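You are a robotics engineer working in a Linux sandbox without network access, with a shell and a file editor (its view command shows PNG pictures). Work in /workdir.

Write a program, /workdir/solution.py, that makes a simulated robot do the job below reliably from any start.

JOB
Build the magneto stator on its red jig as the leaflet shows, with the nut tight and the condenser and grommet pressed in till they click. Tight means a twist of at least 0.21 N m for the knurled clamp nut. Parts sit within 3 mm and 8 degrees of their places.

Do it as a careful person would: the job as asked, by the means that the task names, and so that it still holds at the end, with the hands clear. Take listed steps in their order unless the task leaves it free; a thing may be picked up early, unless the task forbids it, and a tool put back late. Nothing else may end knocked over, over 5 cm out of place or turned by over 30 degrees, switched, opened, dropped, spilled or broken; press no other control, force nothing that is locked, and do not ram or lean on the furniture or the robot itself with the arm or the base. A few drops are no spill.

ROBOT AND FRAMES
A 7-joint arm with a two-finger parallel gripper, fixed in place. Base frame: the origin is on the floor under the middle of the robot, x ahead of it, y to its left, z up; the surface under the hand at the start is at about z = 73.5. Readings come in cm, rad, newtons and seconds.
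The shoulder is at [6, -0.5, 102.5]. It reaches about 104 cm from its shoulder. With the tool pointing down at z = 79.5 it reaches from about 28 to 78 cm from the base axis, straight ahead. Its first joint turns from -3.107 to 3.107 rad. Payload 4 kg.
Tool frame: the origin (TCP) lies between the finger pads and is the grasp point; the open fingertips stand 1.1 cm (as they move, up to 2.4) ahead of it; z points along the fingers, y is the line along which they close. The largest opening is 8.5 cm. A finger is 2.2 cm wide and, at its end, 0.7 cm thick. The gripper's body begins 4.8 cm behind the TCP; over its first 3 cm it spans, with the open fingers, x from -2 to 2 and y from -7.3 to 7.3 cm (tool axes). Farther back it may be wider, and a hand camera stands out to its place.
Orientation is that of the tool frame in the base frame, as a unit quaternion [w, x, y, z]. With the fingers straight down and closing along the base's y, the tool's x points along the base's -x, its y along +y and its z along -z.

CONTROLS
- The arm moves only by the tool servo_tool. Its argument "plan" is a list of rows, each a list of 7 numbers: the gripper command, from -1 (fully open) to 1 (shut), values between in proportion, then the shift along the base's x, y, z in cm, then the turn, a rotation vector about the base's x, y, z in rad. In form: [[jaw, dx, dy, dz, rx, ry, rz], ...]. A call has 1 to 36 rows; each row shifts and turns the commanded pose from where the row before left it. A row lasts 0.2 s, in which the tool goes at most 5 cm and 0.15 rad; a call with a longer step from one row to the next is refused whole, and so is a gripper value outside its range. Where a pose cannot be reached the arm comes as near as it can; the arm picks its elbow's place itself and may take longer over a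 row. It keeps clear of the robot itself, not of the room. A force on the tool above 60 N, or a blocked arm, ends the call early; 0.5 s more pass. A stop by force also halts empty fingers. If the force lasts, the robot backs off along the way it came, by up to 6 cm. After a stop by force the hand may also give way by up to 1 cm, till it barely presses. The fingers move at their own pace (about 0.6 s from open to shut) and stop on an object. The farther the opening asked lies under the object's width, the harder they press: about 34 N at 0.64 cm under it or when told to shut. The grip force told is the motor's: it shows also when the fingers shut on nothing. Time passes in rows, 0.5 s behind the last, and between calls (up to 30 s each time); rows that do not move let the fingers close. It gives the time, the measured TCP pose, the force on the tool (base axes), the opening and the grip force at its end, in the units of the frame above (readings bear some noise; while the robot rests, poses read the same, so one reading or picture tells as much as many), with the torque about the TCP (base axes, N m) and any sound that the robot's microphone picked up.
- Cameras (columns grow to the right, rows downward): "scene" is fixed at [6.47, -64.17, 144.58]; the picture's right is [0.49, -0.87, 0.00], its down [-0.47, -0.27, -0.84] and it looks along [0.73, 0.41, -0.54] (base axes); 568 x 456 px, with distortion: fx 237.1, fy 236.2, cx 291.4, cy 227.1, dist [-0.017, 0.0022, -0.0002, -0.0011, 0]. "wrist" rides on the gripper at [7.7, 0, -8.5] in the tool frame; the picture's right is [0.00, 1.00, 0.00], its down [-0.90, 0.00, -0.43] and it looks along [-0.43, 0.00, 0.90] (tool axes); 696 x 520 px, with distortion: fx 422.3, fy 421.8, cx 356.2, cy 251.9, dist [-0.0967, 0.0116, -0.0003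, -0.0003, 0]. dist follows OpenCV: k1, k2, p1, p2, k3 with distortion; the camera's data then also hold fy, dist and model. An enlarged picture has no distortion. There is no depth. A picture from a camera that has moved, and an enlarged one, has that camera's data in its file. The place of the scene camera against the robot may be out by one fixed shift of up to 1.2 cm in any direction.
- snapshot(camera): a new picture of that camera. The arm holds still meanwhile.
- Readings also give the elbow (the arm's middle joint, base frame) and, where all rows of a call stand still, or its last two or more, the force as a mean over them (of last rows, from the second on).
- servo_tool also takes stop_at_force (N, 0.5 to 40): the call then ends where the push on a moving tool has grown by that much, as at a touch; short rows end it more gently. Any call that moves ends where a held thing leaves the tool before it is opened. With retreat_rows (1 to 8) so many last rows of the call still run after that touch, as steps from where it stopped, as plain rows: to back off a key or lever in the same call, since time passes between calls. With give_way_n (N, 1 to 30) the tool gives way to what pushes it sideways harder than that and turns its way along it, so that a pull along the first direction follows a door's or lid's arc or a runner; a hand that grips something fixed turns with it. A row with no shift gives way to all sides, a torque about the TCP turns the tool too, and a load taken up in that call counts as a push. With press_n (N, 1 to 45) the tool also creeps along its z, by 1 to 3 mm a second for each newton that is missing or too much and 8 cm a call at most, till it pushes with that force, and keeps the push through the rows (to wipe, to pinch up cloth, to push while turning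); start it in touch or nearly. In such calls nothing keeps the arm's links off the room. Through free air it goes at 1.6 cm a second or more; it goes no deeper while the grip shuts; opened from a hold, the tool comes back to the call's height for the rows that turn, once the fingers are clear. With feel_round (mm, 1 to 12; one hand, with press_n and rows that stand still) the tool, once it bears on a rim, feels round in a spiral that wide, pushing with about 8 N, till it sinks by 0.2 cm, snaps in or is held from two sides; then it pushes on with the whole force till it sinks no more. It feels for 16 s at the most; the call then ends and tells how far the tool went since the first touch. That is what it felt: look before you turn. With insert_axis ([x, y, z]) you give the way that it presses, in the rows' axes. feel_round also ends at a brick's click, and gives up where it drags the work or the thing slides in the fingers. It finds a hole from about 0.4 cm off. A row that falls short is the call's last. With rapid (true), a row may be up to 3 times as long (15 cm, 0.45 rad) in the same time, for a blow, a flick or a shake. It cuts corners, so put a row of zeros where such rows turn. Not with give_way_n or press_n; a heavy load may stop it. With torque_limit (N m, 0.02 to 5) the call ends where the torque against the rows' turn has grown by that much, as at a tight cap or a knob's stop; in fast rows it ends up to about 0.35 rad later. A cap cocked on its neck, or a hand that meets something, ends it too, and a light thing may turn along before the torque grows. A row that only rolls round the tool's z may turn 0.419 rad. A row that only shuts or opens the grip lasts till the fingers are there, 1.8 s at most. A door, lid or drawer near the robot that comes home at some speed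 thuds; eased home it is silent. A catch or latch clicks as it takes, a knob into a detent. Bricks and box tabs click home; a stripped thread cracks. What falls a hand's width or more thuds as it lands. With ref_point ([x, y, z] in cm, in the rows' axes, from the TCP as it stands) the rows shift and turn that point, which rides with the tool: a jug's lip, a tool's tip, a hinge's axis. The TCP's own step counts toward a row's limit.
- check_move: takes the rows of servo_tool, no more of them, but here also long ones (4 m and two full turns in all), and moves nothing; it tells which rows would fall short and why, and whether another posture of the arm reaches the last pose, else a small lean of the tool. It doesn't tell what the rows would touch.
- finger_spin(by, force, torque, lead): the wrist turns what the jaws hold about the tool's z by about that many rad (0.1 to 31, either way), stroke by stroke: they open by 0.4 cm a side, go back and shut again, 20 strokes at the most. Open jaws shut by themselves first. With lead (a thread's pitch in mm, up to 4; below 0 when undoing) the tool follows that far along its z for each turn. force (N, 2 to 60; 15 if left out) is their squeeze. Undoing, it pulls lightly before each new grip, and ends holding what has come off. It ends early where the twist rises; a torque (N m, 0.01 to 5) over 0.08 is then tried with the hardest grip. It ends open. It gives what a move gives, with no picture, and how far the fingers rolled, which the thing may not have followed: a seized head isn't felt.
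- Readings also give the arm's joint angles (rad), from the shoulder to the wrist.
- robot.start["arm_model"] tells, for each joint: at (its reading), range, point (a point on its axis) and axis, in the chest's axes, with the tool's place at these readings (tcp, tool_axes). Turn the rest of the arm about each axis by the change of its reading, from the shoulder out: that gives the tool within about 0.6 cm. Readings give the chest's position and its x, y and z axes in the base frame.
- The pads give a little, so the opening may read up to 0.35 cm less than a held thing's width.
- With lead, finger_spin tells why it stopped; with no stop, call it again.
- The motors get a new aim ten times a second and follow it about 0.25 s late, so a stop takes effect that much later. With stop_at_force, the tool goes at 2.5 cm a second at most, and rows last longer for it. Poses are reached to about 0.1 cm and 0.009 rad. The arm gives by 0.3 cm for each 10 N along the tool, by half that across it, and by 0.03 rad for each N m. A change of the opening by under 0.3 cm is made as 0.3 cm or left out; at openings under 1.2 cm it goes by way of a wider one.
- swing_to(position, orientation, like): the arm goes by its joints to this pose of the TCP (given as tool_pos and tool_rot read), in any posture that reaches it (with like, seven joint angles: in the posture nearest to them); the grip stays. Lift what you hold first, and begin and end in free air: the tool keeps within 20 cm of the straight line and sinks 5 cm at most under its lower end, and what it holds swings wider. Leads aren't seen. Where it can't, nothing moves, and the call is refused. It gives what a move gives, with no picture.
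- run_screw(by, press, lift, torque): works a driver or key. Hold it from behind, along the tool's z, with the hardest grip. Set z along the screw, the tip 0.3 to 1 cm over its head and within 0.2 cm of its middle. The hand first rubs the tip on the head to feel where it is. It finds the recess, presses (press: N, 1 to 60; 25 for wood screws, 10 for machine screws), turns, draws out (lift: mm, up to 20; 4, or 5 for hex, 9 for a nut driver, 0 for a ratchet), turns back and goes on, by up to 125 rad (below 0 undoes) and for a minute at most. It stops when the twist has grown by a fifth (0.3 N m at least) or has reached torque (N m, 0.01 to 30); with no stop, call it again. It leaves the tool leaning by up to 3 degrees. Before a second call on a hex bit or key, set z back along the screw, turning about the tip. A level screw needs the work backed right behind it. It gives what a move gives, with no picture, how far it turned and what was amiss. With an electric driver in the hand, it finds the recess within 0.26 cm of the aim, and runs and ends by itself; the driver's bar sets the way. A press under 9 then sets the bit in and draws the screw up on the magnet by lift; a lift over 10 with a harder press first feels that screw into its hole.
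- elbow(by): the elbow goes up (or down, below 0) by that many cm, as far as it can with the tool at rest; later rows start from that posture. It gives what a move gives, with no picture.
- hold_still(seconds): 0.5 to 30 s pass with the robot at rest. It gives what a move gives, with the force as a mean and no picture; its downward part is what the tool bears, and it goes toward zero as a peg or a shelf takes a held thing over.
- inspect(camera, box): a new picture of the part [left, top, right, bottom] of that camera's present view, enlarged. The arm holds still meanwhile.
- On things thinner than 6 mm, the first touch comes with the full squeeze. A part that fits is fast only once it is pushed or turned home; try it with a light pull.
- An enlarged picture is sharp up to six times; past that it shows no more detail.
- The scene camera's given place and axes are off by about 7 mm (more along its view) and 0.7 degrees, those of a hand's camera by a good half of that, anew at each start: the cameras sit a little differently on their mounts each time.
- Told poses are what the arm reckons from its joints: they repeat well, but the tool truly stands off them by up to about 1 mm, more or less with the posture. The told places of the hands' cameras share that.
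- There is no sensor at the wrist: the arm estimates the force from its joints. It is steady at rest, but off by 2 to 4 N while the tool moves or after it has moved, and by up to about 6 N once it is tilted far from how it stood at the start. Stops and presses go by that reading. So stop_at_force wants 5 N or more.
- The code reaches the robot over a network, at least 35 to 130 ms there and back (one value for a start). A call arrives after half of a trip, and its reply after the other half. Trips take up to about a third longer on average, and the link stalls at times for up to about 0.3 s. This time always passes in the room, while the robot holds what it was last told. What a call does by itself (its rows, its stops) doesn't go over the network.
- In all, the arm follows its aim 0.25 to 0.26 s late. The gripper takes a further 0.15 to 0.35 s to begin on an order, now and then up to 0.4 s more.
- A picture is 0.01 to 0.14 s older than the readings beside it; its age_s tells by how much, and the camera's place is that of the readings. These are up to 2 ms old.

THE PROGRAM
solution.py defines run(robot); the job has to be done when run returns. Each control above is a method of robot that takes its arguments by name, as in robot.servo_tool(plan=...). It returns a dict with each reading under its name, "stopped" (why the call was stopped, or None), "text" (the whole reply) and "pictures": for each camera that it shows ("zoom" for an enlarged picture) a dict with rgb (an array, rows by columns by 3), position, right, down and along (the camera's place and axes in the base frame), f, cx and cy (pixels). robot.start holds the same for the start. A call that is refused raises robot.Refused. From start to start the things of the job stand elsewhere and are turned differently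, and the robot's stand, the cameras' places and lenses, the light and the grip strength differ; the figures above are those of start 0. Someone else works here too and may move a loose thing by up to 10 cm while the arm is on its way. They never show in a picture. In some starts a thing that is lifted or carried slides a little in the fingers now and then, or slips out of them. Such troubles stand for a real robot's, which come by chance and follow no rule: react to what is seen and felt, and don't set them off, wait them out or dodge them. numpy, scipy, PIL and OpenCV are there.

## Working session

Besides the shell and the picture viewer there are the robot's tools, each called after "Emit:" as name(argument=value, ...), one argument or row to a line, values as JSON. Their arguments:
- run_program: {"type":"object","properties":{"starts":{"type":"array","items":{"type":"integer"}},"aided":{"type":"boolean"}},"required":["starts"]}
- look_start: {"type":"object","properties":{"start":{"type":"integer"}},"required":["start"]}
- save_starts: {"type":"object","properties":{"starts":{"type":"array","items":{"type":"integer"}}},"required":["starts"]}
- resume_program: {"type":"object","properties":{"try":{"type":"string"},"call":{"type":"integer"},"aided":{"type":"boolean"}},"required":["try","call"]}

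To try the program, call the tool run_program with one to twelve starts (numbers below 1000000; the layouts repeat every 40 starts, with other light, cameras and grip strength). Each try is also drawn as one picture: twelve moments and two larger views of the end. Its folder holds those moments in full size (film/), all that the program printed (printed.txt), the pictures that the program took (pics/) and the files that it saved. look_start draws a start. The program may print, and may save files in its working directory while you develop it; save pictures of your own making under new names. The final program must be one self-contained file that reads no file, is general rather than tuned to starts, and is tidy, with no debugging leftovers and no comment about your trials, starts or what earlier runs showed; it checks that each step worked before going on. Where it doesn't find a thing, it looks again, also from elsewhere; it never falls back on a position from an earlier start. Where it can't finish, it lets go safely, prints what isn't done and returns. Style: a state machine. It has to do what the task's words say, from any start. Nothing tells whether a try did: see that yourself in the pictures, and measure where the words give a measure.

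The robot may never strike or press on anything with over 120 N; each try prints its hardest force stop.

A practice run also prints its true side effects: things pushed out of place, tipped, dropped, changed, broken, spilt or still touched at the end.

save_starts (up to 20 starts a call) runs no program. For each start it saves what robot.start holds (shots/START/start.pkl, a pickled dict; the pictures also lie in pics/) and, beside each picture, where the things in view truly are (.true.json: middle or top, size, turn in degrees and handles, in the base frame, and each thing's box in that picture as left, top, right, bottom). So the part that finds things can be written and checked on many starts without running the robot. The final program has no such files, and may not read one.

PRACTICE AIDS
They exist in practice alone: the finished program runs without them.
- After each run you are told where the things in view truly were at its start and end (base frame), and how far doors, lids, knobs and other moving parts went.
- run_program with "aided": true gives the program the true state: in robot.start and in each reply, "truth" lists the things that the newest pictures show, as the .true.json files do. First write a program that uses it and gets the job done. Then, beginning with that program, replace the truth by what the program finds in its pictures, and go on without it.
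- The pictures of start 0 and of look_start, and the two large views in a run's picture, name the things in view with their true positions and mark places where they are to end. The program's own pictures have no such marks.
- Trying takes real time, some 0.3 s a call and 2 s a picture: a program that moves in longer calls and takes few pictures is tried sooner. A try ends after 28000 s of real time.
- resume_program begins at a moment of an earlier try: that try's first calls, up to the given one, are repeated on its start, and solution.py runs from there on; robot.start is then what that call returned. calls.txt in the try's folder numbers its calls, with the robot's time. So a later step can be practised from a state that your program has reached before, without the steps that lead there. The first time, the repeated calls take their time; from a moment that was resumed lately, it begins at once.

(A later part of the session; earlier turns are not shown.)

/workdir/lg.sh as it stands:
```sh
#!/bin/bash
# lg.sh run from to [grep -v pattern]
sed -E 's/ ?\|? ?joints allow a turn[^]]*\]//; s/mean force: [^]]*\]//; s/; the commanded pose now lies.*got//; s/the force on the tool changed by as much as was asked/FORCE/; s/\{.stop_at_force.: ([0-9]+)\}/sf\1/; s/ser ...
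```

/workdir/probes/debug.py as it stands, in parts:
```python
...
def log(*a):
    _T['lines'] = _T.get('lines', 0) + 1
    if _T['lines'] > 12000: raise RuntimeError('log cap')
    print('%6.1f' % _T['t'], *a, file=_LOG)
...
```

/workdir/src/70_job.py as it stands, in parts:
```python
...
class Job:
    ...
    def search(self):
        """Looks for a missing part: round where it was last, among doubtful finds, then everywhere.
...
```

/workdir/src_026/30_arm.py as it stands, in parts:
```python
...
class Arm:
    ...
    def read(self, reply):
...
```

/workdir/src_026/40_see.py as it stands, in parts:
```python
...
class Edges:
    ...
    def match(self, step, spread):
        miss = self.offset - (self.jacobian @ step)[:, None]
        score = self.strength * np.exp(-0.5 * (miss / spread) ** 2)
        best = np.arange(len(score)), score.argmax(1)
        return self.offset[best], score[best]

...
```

```bash
cd /workdir; ./ev.sh 029_start{71,41,73,77,76,44} | cut -c1-700; for s in 71 41 73 77 76 44; do echo == $s; grep -E "SHIFT" runs/029_start$s/log.txt | head -24 | cut -c1-140; done
```

```text
029_start71 | 47 back p clpyai~yai~yai~Dvlpyai~yai~yayayaik | 627 blue c clpyaiyaiyaiDvlpyaiukk | 848 copper clpyDvlpyDvlpyaiukk | 977 peg clpyayaik | 1016 termin clpyDvlpyDvlpyaik
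029_start41 | 47 back p clpllpyaikcScScSVcScSVcSkkcSVclpyaik | 820 blue c clpyaiukk | 882 copper clcSclcSclpyaiuk | 953 peg cllpyayaik
029_start73 | 0  jjbV | 52 back p clpyaikcScScSVclcScScSVclcSclcScScSkcSVcSclcScScSVcScSkcSV[GIV searching the bench]
029_start77 | 124 core clpyaikk | 187 washer clpyayaik | 225 nut clpyayaitk | 529 copper clpyDvlpyaiuk | 647 termin clpyayaik
029_start76 | 48 back p clpyai~yai~yai~Dvlpyai~yai~yai~Dvlpyai~yai~yai~Dvlpyai[GIV at fitting it]D
029_start44 | 198 nut clpyaitkk | 476 blue c clpyaiukk | 562 copper clpyayaiuk | 622 peg clplcSclpyDvlpyaivlpyaik | 739 termin clpyaikk
== 71
  90.0 SHIFT back plate carry 1.2 -0.31
  92.7    SHIFTED? False p25 cpu 0.0 [-1.07 -0.53  0.   -0.    0.   -0.31]
  95.2    SHIFTED? False p27 cpu 0.0 [-1.07 -0.53  0.   -0.    0.   -0.31]
 108.7    SHIFTED? False p30 cpu 1.2 [-1.07 -0.53  0.   -0.    0.   -0.31]
 112.8    SHIFTED? False p32 cpu 1.5 [-1.07 -0.53  0.   -0.    0.   -0.31]
 138.7    SHIFTED? False p35 cpu 1.1 [-1.07 -0.53  0.   -0.    0.   -0.31]
 142.3    SHIFTED? False p37 cpu 1.1 [-1.07 -0.53  0.   -0.    0.   -0.31]
 196.6    SHIFTED? False p44 cpu 0.0 [-1.07 -0.53  0.   -0.    0.   -0.31]
 199.2    SHIFTED? False p46 cpu 1.2 [-1.07 -0.53  0.   -0.    0.   -0.31]
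 217.0    SHIFTED? False p49 cpu 1.1 [-1.07 -0.53  0.   -0.    0.   -0.31]
 220.8    SHIFTED? False p51 cpu 1.2 [-1.07 -0.53  0.   -0.    0.   -0.31]
 246.4    SHIFTED? False p54 cpu 1.1 [-1.07 -0.53  0.   -0.    0.   -0.31]
 250.4    SHIFTED? True p56 cpu 1.2 [ 8.78  5.34  0.    0.   -0.    0.11]
 255.0    SHIFTED? True p58 cpu 1.3 [-0.01 -0.01 -0.    0.    0.   -0.  ]
 259.8    SHIFTED? False p60 cpu 1.3 [-0.01 -0.01 -0.    0.    0.   -0.  ]
 263.6    SHIFTED? False p62 cpu 1.5 [-0.01 -0.01 -0.    0.    0.   -0.  ]
 313.7    SHIFTED? False p69 cpu 0.0 [ 0.02  0.    0.02  0.    0.   -0.  ]
 316.3    SHIFTED? False p71 cpu 0.0 [ 0.02  0.    0.02  0.    0.   -0.  ]
 825.4 SHIFT blue coil check 1.2 0.0
 836.5    SHIFTED? True p107 cpu 6.7 [-0.01  0.02  0.01  0.   -0.   -0.  ]
 949.9 SHIFT copper coil check 1.2 -0.0
 959.8    SHIFTED? True p126 cpu 4.3 [-0.    0.02  0.01  0.   -0.    0.  ]
 994.0 SHIFT peg carry 2.5 0.19
 996.6    SHIFTED? True p136 cpu 2.1 [ 0.05 -0.01  0.03  0.   -0.    0.  ]
== 41
 103.5 SHIFT back plate carry 8.0 0.2
 106.3    SHIFTED? False p30 cpu 1.2 [ 0.56 -7.98  0.    0.    0.    0.2 ]
 110.4    SHIFTED? False p32 cpu 1.4 [ 0.56 -7.98  0.    0.    0.    0.2 ]
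 140.1    SHIFTED? False p36 cpu 3.0 [ 0.56 -7.98  0.    0.    0.    0.2 ]
 154.5    SHIFTED? False p40 cpu 3.1 [ 0.56 -7.98  0.    0.    0.    0.2 ]
 169.7    SHIFTED? False p44 cpu 2.9 [ 0.56 -7.98  0.    0.    0.    0.2 ]
 311.9    SHIFTED? True p77 cpu 3.1 [-0.01 -0.05 -0.04 -0.   -0.    0.  ]
 439.2    SHIFTED? False p112 cpu 1.2 [-0.06 -0.07  0.   -0.   -0.    0.  ]
 443.2    SHIFTED? False p114 cpu 1.4 [-0.06 -0.07  0.   -0.   -0.    0.  ]
 490.9    SHIFTED? False p121 cpu 0.0 [-0.01  0.02 -0.   -0.   -0.   -0.  ]
 493.7    SHIFTED? False p123 cpu 0.0 [-0.01  0.02 -0.   -0.   -0.   -0.  ]
 815.5 SHIFT nut check 0.1 -0.0
 860.4 SHIFT blue coil check 8.0 0.23
 871.1    SHIFTED? True p148 cpu 6.8 [ 0.01  0.15  0.02  0.   -0.   -0.  ]
 976.5 SHIFT peg carry 2.5 0.04
 985.2    SHIFTED? True p170 cpu 3.0 [ 0.   -0.    0.08 -0.   -0.   -0.  ]
1026.9    SHIFTED? False p180 cpu 0.0 [-0.01 -0.01  0.05 -0.    0.   -0.  ]
== 73
  98.3    SHIFTED? False p26 cpu 0.0 
 100.9    SHIFTED? False p28 cpu 1.5 
 119.2 SHIFT back plate check 2.5 0.0
 131.2    SHIFTED? False p32 cpu 3.5 [ 2.5   0.06 -0.    0.   -0.   -0.  ]
 145.9    SHIFTED? False p36 cpu 3.1 [ 2.5   0.06 -0.    0.   -0.   -0.  ]
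 160.3    SHIFTED? False p40 cpu 3.2 [ 2.5   0.06 -0.    0.   -0.   -0.  ]
 361.3    SHIFTED? False p84 cpu 3.2 [ 2.5   0.06 -0.    0.   -0.   -0.  ]
 378.4    SHIFTED? False p88 cpu 3.4 [ 2.5   0.06 -0.    0.   -0.   -0.  ]
 393.7    SHIFTED? False p92 cpu 3.5 [ 2.5   0.06 -0.    0.   -0.   -0.  ]
 683.9    SHIFTED? False p153 cpu 3.4 [ 2.5   0.06 -0.    0.   -0.   -0.  ]
 699.5    SHIFTED? False p157 cpu 3.5 [ 2.5   0.06 -0.    0.   -0.   -0.  ]
 714.8    SHIFTED? False p161 cpu 3.8 [ 2.5   0.06 -0.    0.   -0.   -0.  ]
== 77
 100.3    SHIFTED? False p25 cpu 0.0 
 103.0    SHIFTED? False p27 cpu 0.0 
 149.3    SHIFTED? False p34 cpu 0.0 
 152.6    SHIFTED? False p36 cpu 0.0 
 166.7 SHIFT core check 2.5 -0.12
 177.4    SHIFTED? True p40 cpu 4.8 [ 0.   -0.02  0.03  0.   -0.   -0.  ]
 201.2 SHIFT washer carry 2.5 0.25
 204.2    SHIFTED? True p47 cpu 2.4 [ 0.01  0.03  0.03  0.   -0.   -0.  ]
 240.0 SHIFT nut carry 1.2 0.15
 242.2    SHIFTED? True p56 cpu 2.4 [-0.03 -0.04  0.01 -0.   -0.    0.  ]
 661.9 SHIFT terminal block carry 8.0 0.0
 665.7    SHIFTED? True p93 cpu 2.8 [-0.   -0.04  0.04 -0.    0.   -0.  ]
== 76
  91.6 SHIFT back plate carry 1.2 -0.29
  94.4    SHIFTED? False p25 cpu 0.0 [ 0.38 -1.14  0.   -0.    0.   -0.29]
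  97.1    SHIFTED? False p27 cpu 0.0 [ 0.38 -1.14  0.   -0.    0.   -0.29]
 121.4    SHIFTED? False p30 cpu 0.0 [ 0.38 -1.14  0.   -0.    0.   -0.29]
 123.9    SHIFTED? False p32 cpu 0.0 [ 0.38 -1.14  0.   -0.    0.   -0.29]
 148.2    SHIFTED? False p35 cpu 0.0 [ 0.38 -1.14  0.   -0.    0.   -0.29]
 150.8    SHIFTED? False p37 cpu 0.0 [ 0.38 -1.14  0.   -0.    0.   -0.29]
 201.1    SHIFTED? False p44 cpu 1.5 [ 0.38 -1.14  0.   -0.    0.   -0.29]
 205.1    SHIFTED? False p46 cpu 1.8 [ 0.38 -1.14  0.   -0.    0.   -0.29]
 230.8    SHIFTED? False p49 cpu 0.0 [ 0.38 -1.14  0.   -0.    0.   -0.29]
 233.4    SHIFTED? False p51 cpu 0.0 [ 0.38 -1.14  0.   -0.    0.   -0.29]
 257.6    SHIFTED? False p54 cpu 0.0 [ 0.38 -1.14  0.   -0.    0.   -0.29]
 260.1    SHIFTED? False p56 cpu 0.0 [ 0.38 -1.14  0.   -0.    0.   -0.29]
 310.6    SHIFTED? False p63 cpu 1.2 [ 0.38 -1.14  0.   -0.    0.   -0.29]
 314.4    SHIFTED? False p65 cpu 1.3 [ 0.38 -1.14  0.   -0.    0.   -0.29]
 331.0    SHIFTED? False p68 cpu 1.2 [ 0.38 -1.14  0.   -0.    0.   -0.29]
 334.6    SHIFTED? False p70 cpu 1.3 [ 0.38 -1.14  0.   -0.    0.   -0.29]
 359.9    SHIFTED? False p73 cpu 1.4 [ 0.38 -1.14  0.   -0.    0.   -0.29]
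 364.0    SHIFTED? False p75 cpu 1.4 [ 0.38 -1.14  0.   -0.    0.   -0.29]
 415.7    SHIFTED? False p82 cpu 1.2 [ 0.38 -1.14  0.   -0.    0.   -0.29]
 419.5    SHIFTED? False p84 cpu 1.7 [ 0.38 -1.14  0.   -0.    0.   -0.29]
== 44
  93.9    SHIFTED? False p25 cpu 0.0 
  96.7    SHIFTED? False p27 cpu 0.0 
 142.3    SHIFTED? False p34 cpu 0.0 
 145.0    SHIFTED? False p36 cpu 0.0 
 456.3 SHIFT nut check 5.0 0.0
 466.0    SHIFTED? True p54 cpu 4.8 [ 0.03 -0.03 -0.01  0.   -0.    0.  ]
 539.5 SHIFT blue coil check 2.5 0.09
 550.9    SHIFTED? True p65 cpu 5.1 [ 0.05 -0.07  0.02  0.   -0.    0.  ]
 576.8 SHIFT copper coil carry 8.0 0.02
 582.5    SHIFTED? True p72 cpu 2.2 [-0.04  0.    0.01  0.    0.   -0.  ]
 769.4 SHIFT terminal block check 8.0 0.22
 779.6    SHIFTED? True p110 cpu 5.1 [ 0.05 -0.01  0.   -0.   -0.   -0.  ]
```

```bash
cd /workdir && for s in 71 41 77 44; do echo == $s; grep -E "finger|torque_limit|TIGHT" runs/029_start$s/log.txt | sed -E "s/\{'by.*1.25\}//; s/mean force: \[[^]]*\]//; s/joints allow[^]]*\]//" | cut -c1-150 | (head -3; echo ..; tail -4); done; nproc; uptime
```

```text
== 71
 396.1 TIGHTEN nut  p85 
 404.4     #225 finger 0  [-0.04 -0.05  7.02] F [-2. -0.  0.] w 4.49 e133 q7 -2.4  | fingers rolled: 2.496 | strokes: 2
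 420.2     #227 finger 0  [ 0.   -0.04  6.97] F [ 1.  1. -1.] w 4.49 e134 q7 -1.1  | fingers rolled: 2.496 | strokes: 2
..
== 41
 571.0 TIGHTEN nut  p137 
 579.3     #317 finger 0  [ 0.06 -0.06  6.79] F [-2. -3. -0.] w 4.52 e133 q7 -2.8  | fingers rolled: 2.496 | strokes: 2
 595.5     #319 finger 0  [-0.01  0.    6.73] F [-1. -1.  2.] w 4.44 e134 q7 -1.1  | fingers rolled: 2.496 | strokes: 2
..
== 77
 254.6 TIGHTEN nut  p58 
 262.9     #151 finger 0  [0.   0.08 6.65] F [ 2.  0. -0.] w 4.49 e131 q7 -0.6  | fingers rolled: 2.496 | strokes: 2
 275.8     #153 finger 0  [-0.05  0.11  6.63] F [ 0. -1. -1.] w 4.44 e131 q7 -1.1  | fingers rolled: 2.496 | strokes: 2
..
== 44
 222.9 TIGHTEN nut  p50 
 240.2     #135 finger 0  [-0.04  0.04  7.02] F [ 0. -2. -0.] w 4.49 e134 q7 -1.2  | fingers rolled: 2.496 | strokes: 3
 253.8     #137 finger 0  [-0.01 -0.01  6.98] F [-1. -1. -1.] w 4.52 e134 q7 -1.1  | fingers rolled: 2.496 | strokes: 2
..
2
 03:56:45 up  1:22,  0 users,  load average: 0.16, 0.13, 0.19
```

```bash
cd /workdir && for s in 71 41 77 44; do echo == $s; grep -E "finger|torque_limit|TIGHT" runs/029_start$s/log.txt | sed -E "s/\{'by.*1.25\}//; s/mean force: \[[^]]*\]//; s/joints allow[^]]*\]//" | cut -c1-150 > /tmp/x; wc -l < /tmp/x; tail -3 /tmp/x; done; ./lg.sh 029_start71 610 720 | cut -c1-190
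```

```text
== 71
18
 595.4     #253 finger 0  [-0.03  0.03  6.43] F [-1. -0. -1.] w 4.49 e134 q7 -1.1  | fingers rolled: 2.496 | strokes: 2
 613.9     #255 finger 0  [-0.01 -0.01  6.39] F [-1.  0.  0.] w 4.49 e134 q7 0.9  | fingers rolled: 0.593 | strokes: 2 | stopped: the twist at the wri
 619.7     #258 servo_ 18 {'torque_limit': 0.3} [0.02 0.04 6.51] F [-1.  0. -0.] w 2.95 e133 q7 0.9  | stopped in row 9: the torque grew by the amount
== 41
19
 792.9     #347 finger 0  [0.04 0.01 6.55] F [ 0. -1. -0.] w 4.48 e134 q7 -1.2  | fingers rolled: 2.496 | strokes: 3
 809.7     #349 finger 0  [-0.01  0.01  6.51] F [-1. -1.  0.] w 4.48 e133 q7 1.0  | fingers rolled: 0.017 | strokes: 2 | stopped: the twist at the wri
 812.9     #352 servo_ 18 {'torque_limit': 0.3} [-0.    0.03  6.51] F [-0. -1.  1.] w 2.96 e133 q7 1.0  | stopped in row 3: the torque grew by the amo
== 77
18
 451.8     #179 finger 0  [ 0.03 -0.03  6.37] F [0. 1. 1.] w 4.49 e131 q7 -1.1  | fingers rolled: 2.496 | strokes: 2
 469.9     #181 finger 0  [0.03 0.1  6.53] F [ 1.  1. -0.] w 4.49 e131 q7 1.0  | fingers rolled: 0.471 | strokes: 2 | stopped: the twist at the wrist 
 474.5     #184 servo_ 18 {'torque_limit': 0.3} [-0.01 -0.09  6.53] F [-0.  0.  1.] w 2.97 e131 q7 1.0  | stopped in row 4: the torque grew by the amo
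== 44
18
 429.3     #163 finger 0  [-0.01 -0.01  6.43] F [-1.  1.  0.] w 4.45 e134 q7 -1.1  | fingers rolled: 2.496 | strokes: 2
 449.6     #165 finger 0  [-0.05 -0.    6.41] F [-1. -0. -2.] w 4.52 e134 q7 0.4  | fingers rolled: 1.152 | strokes: 2 | stopped: the twist at the wri
 453.9     #168 servo_ 18 {'torque_limit': 0.3} [-0.01 -0.05  6.46] F [-0. -1.  1.] w 3.0 e133 q7 1.0  | stopped in row 2: the torque grew by the amou
 613.9 #255 finger 0 {'by': 2.5, 'force': 20, 'torque': 0.35, 'lead': 1.25} [-0.01 -0.01 6.39] F [-1. 0. 0.] w 4.49 e134 q7 0.9 | fingers rolled: 0.593 | strokes: 2 | stopped: the twist at t
 615.1 #256 3 [ 0.06 -0.04 6.52] F [-0. -1. -1.] w 4.49 e133 q7 1.0
 617.0 #257 1 [-0.01 -0.01 6.51] F [-2. -3. 1.] w 3.0 e133 q7 1.0 
 619.7 #258 18 {'torque_limit': 0.3} [0.02 0.04 6.51] F [-1. 0. -0.] w 2.95 e133 q7 0.9 | stopped in row 9: the torque grew by the amount asked; the commanded pose is now the measured one
 620.9 #259 1 [0.02 0.04 6.51] F [-1. -0. -0.] w 4.49 e133 q7 0.9 
 622.1 #260 3 [-0.02 0.05 11.56] F [-2. 1. -2.] w 4.49 e135 q7 0.9
 622.1 CHECK nut p85 
 624.0 #261 6 [ 0.6 5.25 16.11] F [-1. 0. -1.] w 8.47 e136 q7 1.1
 627.0 #263 11 [ 4.75 2.21 16.13] F [-1. 0. -1.] w 8.47 e134 q7 0.2
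 627.0 fit103 refit sup 0.86 seen 180 shift [0.02 0.01 0.05] turn [ 0.1 -0. -0.1]
 627.0 fit104 seated sup 0.92 seen 49 shift [0.01 0.01 0.02] turn [ 0.3 -0.4 0.1]
 627.0 NEXT_SEAT nut p87 (real 1692 cpu 74)
 627.0 CHOOSE blue coil p87 
 627.0 LOCATE blue coil p87 
 630.3 #265 11 [ 13.29 -26.42 8.8 ] F [-0. -0. 0.] w 8.47 e122 q7 0.7
 634.1 #267 15 [ 8.67 -28.76 9.41] F [-1. 0. -1.] w 8.47 e126 q7 2.2
 634.1 study blue coil [ 10.9 -34. -3.1] t0 s29/0.88
 634.1 PICK blue coil p89 
 634.1 plan w2.80 tilt0 camhi u-0.00 d-0.10 play0.55
 640.6 #269 17 [ 10.93 -33.94 2.67] F [-0. -0. 0.] w 3.92 e120 q7 0.7
 640.6 fit105 pick sup 0.93 seen 22 shift [ 0. -0.01 0.01] turn [0. 0.1 0.6]
 641.6 #271 1 [ 10.87 -34.03 1.69] F [-0. 0. 0.] w 3.92 e120 q7 0.8
 644.0 #272 9 sf7 [ 10.89 -33.95 -0.54] F [-2. 1. 0.] w 3.92 e119 q7 0.7
 645.2 #273 1 [ 10.88 -33.95 -0.54] F [-2. 1. 0.] w 2.81 e119 q7 0.7 
 646.6 #274 4 [ 10.9 -33.99 2.53] F [-1. 0. -1.] w 2.81 e120 q7 0.8
 646.6 CARRY blue coil p90 
 650.5 #275 16 [0.1 6.62 6.9 ] F [-1. 0. 0.] w 2.81 e133 q7 1.1
 650.5 ALIGN blue coil p90 
 650.5 fit106 refit_grip sup 0.98 seen 21 shift [-0.01 0.02 -0.02] turn [1.2 0.5 0.8]
 650.5 fit107 refit_grip sup 0.98 seen 21 shift [ 0.01 0.01 -0.05] turn [ 1. -0.1 0.7]
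 650.5 fit108 refit sup 0.86 seen 15 shift [-0.02 0.04 -0. ] turn [-0. 0. 0.2]
 651.5 #277 1 [-0.04 6.71 6.91] F [-1. -0. -0.] w 2.81 e133 q7 1.1
 653.7 #278 8 sf7 [-0.04 6.62 4.37] F [-2. 1. 0.] w 2.81 e132 q7 1.1
 653.7 fit109 refit_grip sup 0.98 seen 21 shift [ 0.01 0. -0.01] turn [0.4 0. 0.2]
 653.7 fit110 refit_grip sup 0.98 seen 21 shift [ 0.01 0. -0.01] turn [ 0.4 -0. 0.2]
 653.7 fit111 refit sup 0.93 seen 16 shift [-0.03 -0.05 -0. ] turn [ 0. 0. -0.2]
 654.8 #280 1 sf7 [-0.03 6.63 4.4 ] F [-1. -0. 0.] w 2.81 e132 q7 1.0
 654.8 INSERT blue coil p92 
 657.7 #281 20 sf7 [-0.16 6.01 4.31] F [-1. 1. -1.] w 2.81 e132 q7 1.1 | stopped in row 12: FORCE
 658.9 #282 3 [-0.01 6.52 4.34] F [-1. 0. -1.] w 2.81 e132 q7 1.1
 661.9 #283 19 sf7 [-0.03 6.03 4.31] F [-2. 1. 0.] w 2.81 e132 q7 1.1 | stopped in row 12: FORCE
 663.1 #284 3 [-0.17 6.45 4.47] F [-1. -1. -1.] w 2.81 e132 q7 1.0
 665.7 #285 19 sf7 [-0.17 6.25 4.43] F [-1. 1. -1.] w 2.81 e132 q7 1.1 | stopped in row 10: FORCE
 666.6 #286 2 [-0.03 6.49 4.43] F [-1. 1. -0.] w 2.81 e132 q7 1.0
 669.5 #287 19 sf7 [-0.03 6.04 4.31] F [-2. 2. -1.] w 2.81 e132 q7 1.1 | stopped in row 11: FORCE
 670.5 #288 2 [-0.03 6.46 4.63] F [-1. 0. -1.] w 2.81 e132 q7 1.0
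 673.1 #289 19 sf7 [-0.1 6.25 4.57] F [-2. 2. 0.] w 2.81 e132 q7 1.1 | stopped in row 10: FORCE
 674.1 #290 2 [-0.15 6.47 4.29] F [-1. 1. 0.] w 2.81 e132 q7 1.0
 676.9 #291 19 sf7 [-0.13 5.99 4.31] F [-2. 1. -0.] w 2.81 e132 q7 1.1 | stopped in row 11: FORCE
 678.1 #292 3 [-0.04 6.52 4.31] F [-1. -0. -0.] w 2.81 e132 q7 1.0
 681.2 #293 19 sf7 [-0.04 6.01 4.31] F [-1. 1. -1.] w 2.81 e132 q7 1.1 | stopped in row 12: FORCE
 682.4 #294 3 [-0.18 6.52 4.51] F [-1. -0. -1.] w 2.81 e132 q7 1.0
 684.8 #295 19 sf7 [-0.19 6.25 4.46] F [-1. 1. -2.] w 2.81 e132 q7 1.1 | stopped in row 9: FORCE
 685.8 #296 2 [0.05 6.46 4.46] F [-0. 0. -2.] w 2.81 e132 q7 1.0
 688.3 #297 19 sf7 [0.02 6.23 4.5 ] F [ 0. 1. -2.] w 2.81 e132 q7 1.1 | stopped in row 9: FORCE
 689.5 #298 3 sf25 [0.02 6.81 4.47] F [ 0. -1. -1.] w 2.81 e132 q7 1.0
 690.9 #299 4 [0.01 6.83 7.47] F [-1. 1. -1.] w 2.81 e133 q7 1.1
 690.9 CARRY blue coil p92 
 691.9 #300 2 [-0.07 6.6 6.99] F [-1. -0. -0.] w 2.81 e133 q7 1.1
 691.9 ALIGN blue coil p92 
 691.9 fit112 refit_grip sup 0.99 seen 22 shift [ 0.01 -0. -0.01] turn [0.1 0.1 0.1]
 691.9 fit113 refit_grip sup 0.99 seen 21 shift [ 0.01 -0. -0.01] turn [0. 0.1 0.1]
 691.9 fit114 refit sup 0.88 seen 15 shift [ 0. -0.01 -0. ] turn [-0. 0. 0.2]
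 693.0 #302 1 [-0.07 6.6 7.02] F [-1. -1. -1.] w 2.81 e133 q7 1.1
 695.1 #303 8 sf7 [-0.15 6.58 4.37] F [-2. -0. 0.] w 2.81 e132 q7 1.0
 695.1 fit115 refit_grip sup 0.98 seen 21 shift [ 0.01 -0. -0.02] turn [0.3 0.1 0.1]
 695.1 fit116 refit_grip sup 0.98 seen 21 shift [ 0.02 -0. -0.02] turn [0.3 0. 0.1]
 695.1 fit117 refit sup 0.92 seen 17 shift [-0.02 0.01 -0. ] turn [ 0. 0. -0.2]
 696.2 #305 1 sf7 [-0.16 6.6 4.35] F [-2. -0. -1.] w 2.81 e132 q7 1.0
 696.2 INSERT blue coil p94 
 699.2 #306 20 sf7 [-0.11 5.98 4.32] F [-1. 1. -2.] w 2.81 e132 q7 1.1 | stopped in row 12: FORCE
 700.4 #307 3 [-0.16 6.52 4.23] F [-1. -0. -1.] w 2.81 e132 q7 1.0
 703.4 #308 19 sf7 [-0.16 5.98 4.25] F [-1. 2. -1.] w 2.81 e132 q7 1.1 | stopped in row 12: FORCE
 704.6 #309 3 [-0.27 6.49 4.31] F [-1. -1. -1.] w 2.81 e132 q7 1.0
 707.4 #310 19 sf7 [-0.19 6.07 4.35] F [-0. 1. -2.] w 2.81 e132 q7 1.1 | stopped in row 11: FORCE
 708.4 #311 2 [-0.09 6.46 4.4 ] F [-1. -1. -1.] w 2.81 e132 q7 1.0
 711.1 #312 19 sf7 [-0.04 5.98 4.32] F [-2. 1. -1.] w 2.81 e132 q7 1.1 | stopped in row 10: FORCE
 712.3 #313 3 [-0.11 6.52 4.64] F [-1. -0. -0.] w 2.81 e132 q7 1.0
 714.8 #314 19 sf7 [-0.16 6.26 4.63] F [-1. 1. -2.] w 2.81 e132 q7 1.1 | stopped in row 10: FORCE
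 716.0 #315 3 [-0.28 6.47 4.18] F [-1. 1. -2.] w 2.81 e132 q7 1.0
 719.3 #316 19 sf7 [-0.15 5.96 4.24] F [-0. 1. -1.] w 2.81 e132 q7 1.1 | stopped in row 13: FORCE
```

```bash
cd /workdir && ./lg.sh 029_start71 755 826 | grep -v " fit.*pick" | cut -c1-170 | tail -42; cat > q24.py <<'E'
import re,glob,numpy as np
from collections import Counter
C=Counter()
for f in sorted(glob.glob('runs/02[2-69]_start*/log.txt')):
    L=open(f).read().split('\n'); plan=''
    for i,l in enumerate(L):
        if 'plan w' in l: plan=l.split('plan')[1]
        if re.search(r'INSERT \w+ coil',l):
            st=[]
            for m in L[i+1:]:
                if re.match(r'\s*[\d.]+ [A-Z]',m): break
                if "'stop_at_force': 7" in m:
                    p=np.array(re.search(r'\} \[([^\]]*)\]',m).group(1).split(),float); st.append('%.2f%s'%(np.hypot(*p[:2]),'F' if 'FORCE' in m else ''))
            C[len(st)]+=1
            if len(st)>1: print(f[5:-8],l[:7],plan,' '.join(st))
print(C)
E
python3 q24.py
```

```text
 782.2 LEAVE blue coil p97 
 783.4 #354 1 [-4.06 18.05 0.44] F [-1. 0. 0.] w 3.67 e130 q7 0.8 
 784.6 #355 3 [-4.07 18.09 4.47] F [-1. 1. -1.] w 3.67 e132 q7 0.8
 784.6 LOCATE blue coil p97 
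 786.7 #356 7 [-2.46 23.44 10.34] F [-1. -0. -1.] w 8.52 e131 q7 0.6
 789.7 #358 11 [-7.91 22.02 10.43] F [-2. 0. -1.] w 8.52 e134 q7 1.4
 789.7 study blue coil [-4. 18. -2.1] t0 s33/0.96
 789.7 PICK blue coil p99 
 789.7 plan w2.80 tilt0 camhi u-0.00 d0.90 play0.55
 794.9 #360 10 [-4. 18.03 2.61] F [-1. -0. -0.] w 3.89 e131 q7 0.9
 795.9 #362 1 [-4.03 18.09 1.68] F [-2. 0. -1.] w 3.89 e130 q7 0.8
 798.2 #363 9 sf7 [-4.01 18.02 -0.57] F [-1. 1. 1.] w 3.89 e129 q7 0.8
 799.4 #364 1 [-4.04 18.06 -0.52] F [-1. 0. 1.] w 2.81 e129 q7 0.8 
 800.8 #365 4 [-4.05 18.05 2.44] F [-2. -0. -1.] w 2.81 e131 q7 0.8
 800.8 CARRY blue coil p100 
 802.8 #366 6 [0.04 6.57 5.94] F [-1. 0. -1.] w 2.81 e132 q7 1.1
 802.8 ALIGN blue coil p100 
 802.8 fit127 refit_grip sup 1.00 seen 20 shift [-0.01 0. 0.01] turn [ 0.1 -1.8 0. ]
 802.8 fit128 refit_grip sup 0.99 seen 21 shift [-0.06 -0.01 0.08] turn [-1.3 -0.4 -1.2]
 802.8 fit129 refit sup 0.95 seen 15 shift [ 0.02 -0.1 0. ] turn [-0. 0. 0.2]
 803.9 #368 1 [-0.01 6.5 5.94] F [-1. 1. -1.] w 2.81 e132 q7 1.1
 806.1 #369 8 sf7 [-0.02 6.4 3.31] F [-0. 1. -1.] w 2.81 e131 q7 1.1
 806.1 fit130 refit_grip sup 0.98 seen 21 shift [-0.04 0.02 0.05] turn [1.3 1.6 0.9]
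 806.1 fit131 refit_grip sup 0.99 seen 21 shift [-0.04 0.02 0.05] turn [1.8 1.3 0.9]
 806.1 fit132 refit sup 0.93 seen 17 shift [-0. 0.05 -0.01] turn [-0. -0. -0.2]
 807.1 #371 1 sf7 [-0.02 6.51 3.34] F [-1. -1. -1.] w 2.81 e132 q7 1.1
 807.1 fit133 refit_grip sup 0.98 seen 21 shift [-0.04 0. 0.05] turn [ 0.3 -0.1 0.2]
 807.1 fit134 refit_grip sup 0.98 seen 21 shift [-0.05 -0. 0.07] turn [ 0.4 -0. 0.3]
 807.1 fit135 refit sup 0.92 seen 18 shift [-0.02 -0.02 -0. ] turn [-0. 0. 0.]
 808.2 #373 1 sf7 [-0.1 6.47 3.3 ] F [-1. 0. -2.] w 2.81 e132 q7 1.1
 808.2 INSERT blue coil p103 
 812.8 #374 20 sf7 [-0.07 4.66 3.31] F [-2. -0. 0.] w 2.81 e132 q7 1.1
 814.0 #375 1 [-0.07 4.67 3.31] F [-2. -0. 1.] w 3.4 e132 q7 1.1 
 815.2 #376 3 [-0.09 4.6 7.3 ] F [-2. 2. -1.] w 3.4 e134 q7 1.1
 815.2 PUSH_COIL blue coil p103 
 816.8 #377 5 [-0.04 7.38 6.56] F [-2. 0. 0.] w 1.99 e132 q7 1.1
 818.6 #378 6 sf7 [-0.05 7.46 4.04] F [-2. 0. 1.] w 1.99 e131 q7 1.0
 823.4 #379 21 sf7 [-0.03 5.22 4.12] F [-1. 2. -0.] w 1.99 e132 q7 1.1 | stopped in row 21: FORCE
 824.2 #380 1 [-0.04 5.64 4.1 ] F [-1. 0. 1.] w 1.99 e132 q7 1.1
 825.4 #381 3 [-0.04 5.72 9.12] F [-1. 0. -1.] w 1.99 e134 q7 1.1
 825.4 SHIFT blue coil check 1.2 0.0
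 825.4 CHECK blue coil p103 
022_start11  469.9   w2.80 tilt0 camhi u-0.00 d0.90 play0.55 5.96 5.96 5.95 5.94 4.55
022_start11  665.1   w2.80 tilt0 camhi u-0.00 d0.40 play0.55 6.20 5.33
022_start11  714.3   w2.80 tilt0 camhi u0.00 d-0.20 play0.55 6.00 6.06 6.21 5.97 6.25 5.91 5.98 6.25 6.02
022_start11  753.5   w2.80 tilt0 camhi u0.00 d-0.20 play0.55 6.29 6.00 6.03 6.31 6.26 4.73
022_start13  621.6   w2.80 tilt0 camlo u0.00 d0.50 play0.55 5.97 5.99 5.99 5.97 4.65
022_start13  729.1   w2.80 tilt0 camhi u-0.60 d0.50 play0.55 6.87 5.52
022_start15  679.3   w2.80 tilt0 camhi u-0.00 d0.50 play0.55 6.02 6.04 6.04 6.29 6.06 6.02 4.71
022_start15  855.3   w2.80 tilt0 camhi u-0.00 d0.50 play0.55 5.93 5.92 5.96 5.90 4.62
022_start16  447.9   w2.80 tilt0 camlo u-0.00 d-0.10 play0.25 5.93 4.64
022_start16  676.4   w2.80 tilt0 camhi u0.00 d0.50 play0.55 6.31 6.10 6.37 6.34 6.34 6.09 6.10 6.33 6.34
022_start16  716.2   w2.80 tilt0 camhi u0.00 d0.50 play0.55 6.13 6.38 6.41 6.35 6.35 4.97
022_start16  804.0   w2.80 tilt0 camhi u-0.00 d0.50 play0.55 6.11 6.36 6.35 6.28 6.31 6.12 6.11 6.33 6.35
022_start16  841.4   w2.80 tilt0 camhi u-0.00 d0.50 play0.55 6.07 6.32 6.31 6.32 6.31 6.06 6.09 6.29 6.07
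022_start16  880.0   w2.80 tilt0 camhi u-0.00 d0.50 play0.55 6.34 6.10 6.36 6.34 6.33 6.09 6.11 6.33 6.33
022_start17  499.6   w2.80 tilt0 camhi u0.00 d0.10 play0.55 5.80 5.83 5.79 4.41
022_start17  584.1   w2.80 tilt0 camlo u0.00 d0.60 play0.55 6.31 6.29 4.83
022_start17  635.4   w2.80 tilt0 camlo u-0.00 d0.00 play0.55 5.84 5.90 6.10 4.53
022_start17  691.2   w2.80 tilt0 camlo u-0.00 d0.50 play0.55 5.94 4.80
022_start17  786.9   w2.80 tilt0 camhi u-0.00 d0.50 play0.55 6.09 4.74
022_start18  481.9   w2.80 tilt0 camlo u-0.00 d0.50 play0.55 5.98 4.58
022_start18  590.4   w2.80 tilt0 camlo u0.00 d0.50 play0.55 5.96 4.72
022_start18  716.5   w2.80 tilt0 camhi u-0.00 d0.50 play0.55 6.10 6.31 6.31 6.31 6.33 6.06 6.29 6.31 6.33
022_start20  456.9   w2.80 tilt0 camhi u-0.00 d0.90 play0.55 6.37 6.34 6.34 6.35 6.37 6.34 6.35 6.34 6.33
022_start20  506.9   w2.80 tilt0 camhi u-0.00 d0.90 play0.55 6.39 6.37 6.36 6.38 6.38 6.36 6.36 6.37 6.38
022_start20  556.3   w2.80 tilt0 camhi u-0.00 d0.90 play0.55 6.35 6.36 6.38 6.34 6.33 6.38 6.33 6.36 6.36
022_start20  634.6   w2.80 tilt0 camhi u0.00 d0.90 play0.55 5.71 5.95 5.69 5.94 5.69 5.75 5.94 5.68 5.93
022_start20  678.7   w2.80 tilt0 camhi u0.00 d0.90 play0.55 5.94 5.72 5.72 5.95 5.89 5.72 5.92 5.93 5.91
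022_start20  722.3   w2.80 tilt0 camhi u0.00 d0.90 play0.55 5.69 5.71 5.94 5.96 5.72 5.68 5.90 5.67 5.90
022_start20  795.4   w2.80 tilt0 camlo u0.00 d0.90 play0.55 5.80 6.06 5.79 5.81 6.01 5.77 6.03 5.77 6.00
022_start20  840.7   w2.80 tilt0 camlo u0.00 d0.90 play0.55 5.76 6.00 5.73 5.99 5.97 5.75 5.97 5.97 5.97
022_start20  888.0   w2.80 tilt0 camlo u0.00 d0.90 play0.55 5.76 6.01 5.74 5.99 5.80 5.77 5.97 5.97 5.98
022_start6  503.6   w2.80 tilt0 camhi u-0.00 d0.90 play0.55 5.99 4.74
022_start6  650.4   w2.80 tilt0 camhi u0.00 d-0.20 play0.55 5.97 4.80
022_start6  786.7   w2.80 tilt0 camlo u-0.00 d-0.30 play0.55 5.98 4.74
022_start8  564.1   w2.80 tilt0 camhi u-0.00 d0.40 play0.55 5.95 6.06 6.03 6.06 6.31 6.01 4.64
024_start21  472.2   w2.80 tilt0 camhi u-0.60 d0.60 play0.55 6.75 5.36
024_start21  657.9   w2.80 tilt0 camhi u0.60 d0.50 play0.55 6.55 6.62 6.60 6.58 5.37
024_start22  740.5   w2.80 tilt0 camhi u-0.00 d0.50 play0.55 6.05 4.77
024_start23  632.3   w2.80 tilt0 camhi u-0.00 d0.40 play0.55 6.07 6.31 6.08 6.06 6.03 6.31 6.30 6.03 6.02
024_start23  668.9   w2.80 tilt0 camhi u-0.00 d0.40 play0.55 6.29 6.31 6.07 6.04 6.28 6.28 6.30 6.03 4.65
024_start23  859.9   w2.80 tilt0 camhi u0.30 d0.40 play0.55 5.74 5.97 5.77 5.72 4.24
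024_start24  430.3   w2.80 tilt0 camlo u-0.60 d0.60 play0.55 5.27 5.26 5.26 3.99
024_start24  593.7   w2.80 tilt0 camhi u0.00 d0.60 play0.55 6.06 4.79
024_start24  869.6   w2.80 tilt0 camhi u-0.00 d0.50 play0.55 6.03 6.04 6.07 6.07 6.30 6.00 4.88
024_start26  625.8   w2.80 tilt0 camhi u0.00 d0.40 play0.55 6.06 6.30 6.06 6.05 6.04 6.03 6.29 6.04 4.85
024_start26  701.5   w2.80 tilt0 camhi u0.00 d0.30 play0.55 5.99 5.99 5.99 6.24 5.95 5.95 5.99 5.98 5.99
024_start26  785.7   w2.80 tilt0 camhi u-0.00 d-0.10 play0.55 6.09 6.11 4.93
024_start27  469.1   w2.80 tilt5 camlo u-0.60 d0.40 play0.25 6.98 5.48
024_start27  587.5   w2.80 tilt0 camhi u-0.00 d-0.30 play0.55 6.06 4.78
024_start27  710.7   w2.80 tilt0 camhi u-0.60 d0.50 play0.55 6.66 5.39
024_start28  478.5   w2.80 tilt0 camlo u-0.00 d0.60 play0.55 5.97 5.97 4.61
024_start28  589.3   w2.80 tilt0 camhi u0.00 d0.50 play0.55 5.98 5.97 6.00 5.97 5.97 5.96 6.21 5.97 4.60
024_start30  775.8   w2.80 tilt5 camhi u-0.00 d0.50 play0.55 5.97 5.95 5.95 5.95 4.62
025_start31  958.5   w2.80 tilt0 camhi u-0.00 d0.10 play0.55 6.17 6.20 6.19 6.40 6.43 6.18 4.97
025_start32  494.3   w2.80 tilt0 camhi u-0.00 d0.60 play0.55 6.03 4.69
025_start32  540.9   w2.80 tilt0 camhi u0.00 d0.60 play0.55 6.10 6.08 6.12 6.12 4.61
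025_start32  795.1   w2.80 tilt0 camlo u-0.00 d0.10 play0.55 6.07 6.02 6.28 6.07 6.30 6.06 6.04 6.30 6.27
025_start32  836.1   w2.80 tilt0 camlo u-0.00 d0.10 play0.55 6.05 6.07 6.32 6.29 6.30 6.05 6.00 6.29 6.26
025_start32  874.8   w2.80 tilt0 camlo u-0.00 d0.10 play0.55 6.09 4.82
025_start37  682.3   w2.80 tilt0 camlo u0.00 d0.60 play0.55 6.09 6.11 6.16 6.10 4.73
025_start37  968.9   w2.80 tilt0 camlo u-0.00 d0.50 play0.55 6.16 4.93
025_start38  651.0   w2.80 tilt0 camlo u0.00 d0.20 play0.55 5.98 4.61
025_start38 1122.4   w2.80 tilt0 camhi u0.30 d0.10 play0.55 5.97 4.50
025_start39  542.6   w2.80 tilt0 camhi u0.00 d0.20 play0.55 6.17 4.75
025_start40  458.1   w2.80 tilt0 camlo u0.00 d0.90 play0.55 6.01 6.01 6.01 4.67
025_start40  710.4   w2.80 tilt0 camhi u-0.00 d-0.10 play0.55 6.08 6.05 4.71
026_start41  620.9   w2.80 tilt0 camlo u-0.00 d0.50 play0.55 6.00 6.04 6.27 6.02 6.26 6.05 6.03 6.26 6.26
026_start41  655.2   w2.80 tilt0 camlo u-0.00 d0.50 play0.55 6.02 5.99 6.26 6.03 6.26 6.28 6.02 6.27 6.26
026_start41  690.0   w2.80 tilt0 camlo u-0.00 d0.50 play0.55 6.07 4.58
026_start41  830.0   w2.80 tilt5 camlo u0.00 d-0.20 play0.55 6.17 6.20 6.18 6.16 6.41 6.17 4.98
026_start43  671.0   w2.80 tilt0 camlo u0.00 d0.50 play0.55 6.08 4.78
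026_start43  896.2   w2.80 tilt0 camlo u-0.00 d0.50 play0.55 6.10 6.32 6.07 6.09 4.72
026_start45  433.5   w2.80 tilt0 camhi u-0.00 d0.90 play0.55 6.05 4.60
026_start45  516.0   w2.80 tilt0 camlo u-0.00 d0.50 play0.55 5.96 5.96 5.99 4.61
026_start45  807.2   w2.80 tilt0 camhi u-0.00 d0.40 play0.55 6.09 6.31 6.07 6.34 4.67
026_start73  604.1   w2.80 tilt10 camhi u-0.00 d0.30 play0.55 6.38 6.62 6.38 6.38 5.10
026_start73  756.6   w2.80 tilt0 camlo u-0.00 d0.50 play0.55 5.97 4.69
026_start76  650.3   w2.80 tilt0 camhi u-0.00 d0.40 play0.55 6.07 6.07 6.09 6.11 4.79
029_start44  499.9   w2.80 tilt0 camhi u-0.30 d0.10 play0.25 5.74 5.76 5.62 5.75 5.76 5.74 4.33
029_start71  654.8   w2.80 tilt0 camhi u-0.00 d-0.10 play0.55 6.01 6.03 6.25 6.04 6.25 5.99 6.01 6.25 6.23
029_start71  696.2   w2.80 tilt0 camhi u-0.00 d-0.10 play0.55 5.98 5.98 6.07 5.98 6.26 5.96 5.99 6.25 6.24
029_start71  739.1   w2.80 tilt0 camhi u-0.00 d-0.10 play0.55 5.97 5.99 6.23 6.21 6.24 6.18 6.23 6.24 6.22
029_start71  928.3   w2.80 tilt0 camhi u0.00 d0.50 play0.55 6.00 4.81
Counter({1: 137, 2: 27, 9: 27, 5: 12, 7: 6, 4: 5, 3: 4, 6: 2, 0: 1})
```

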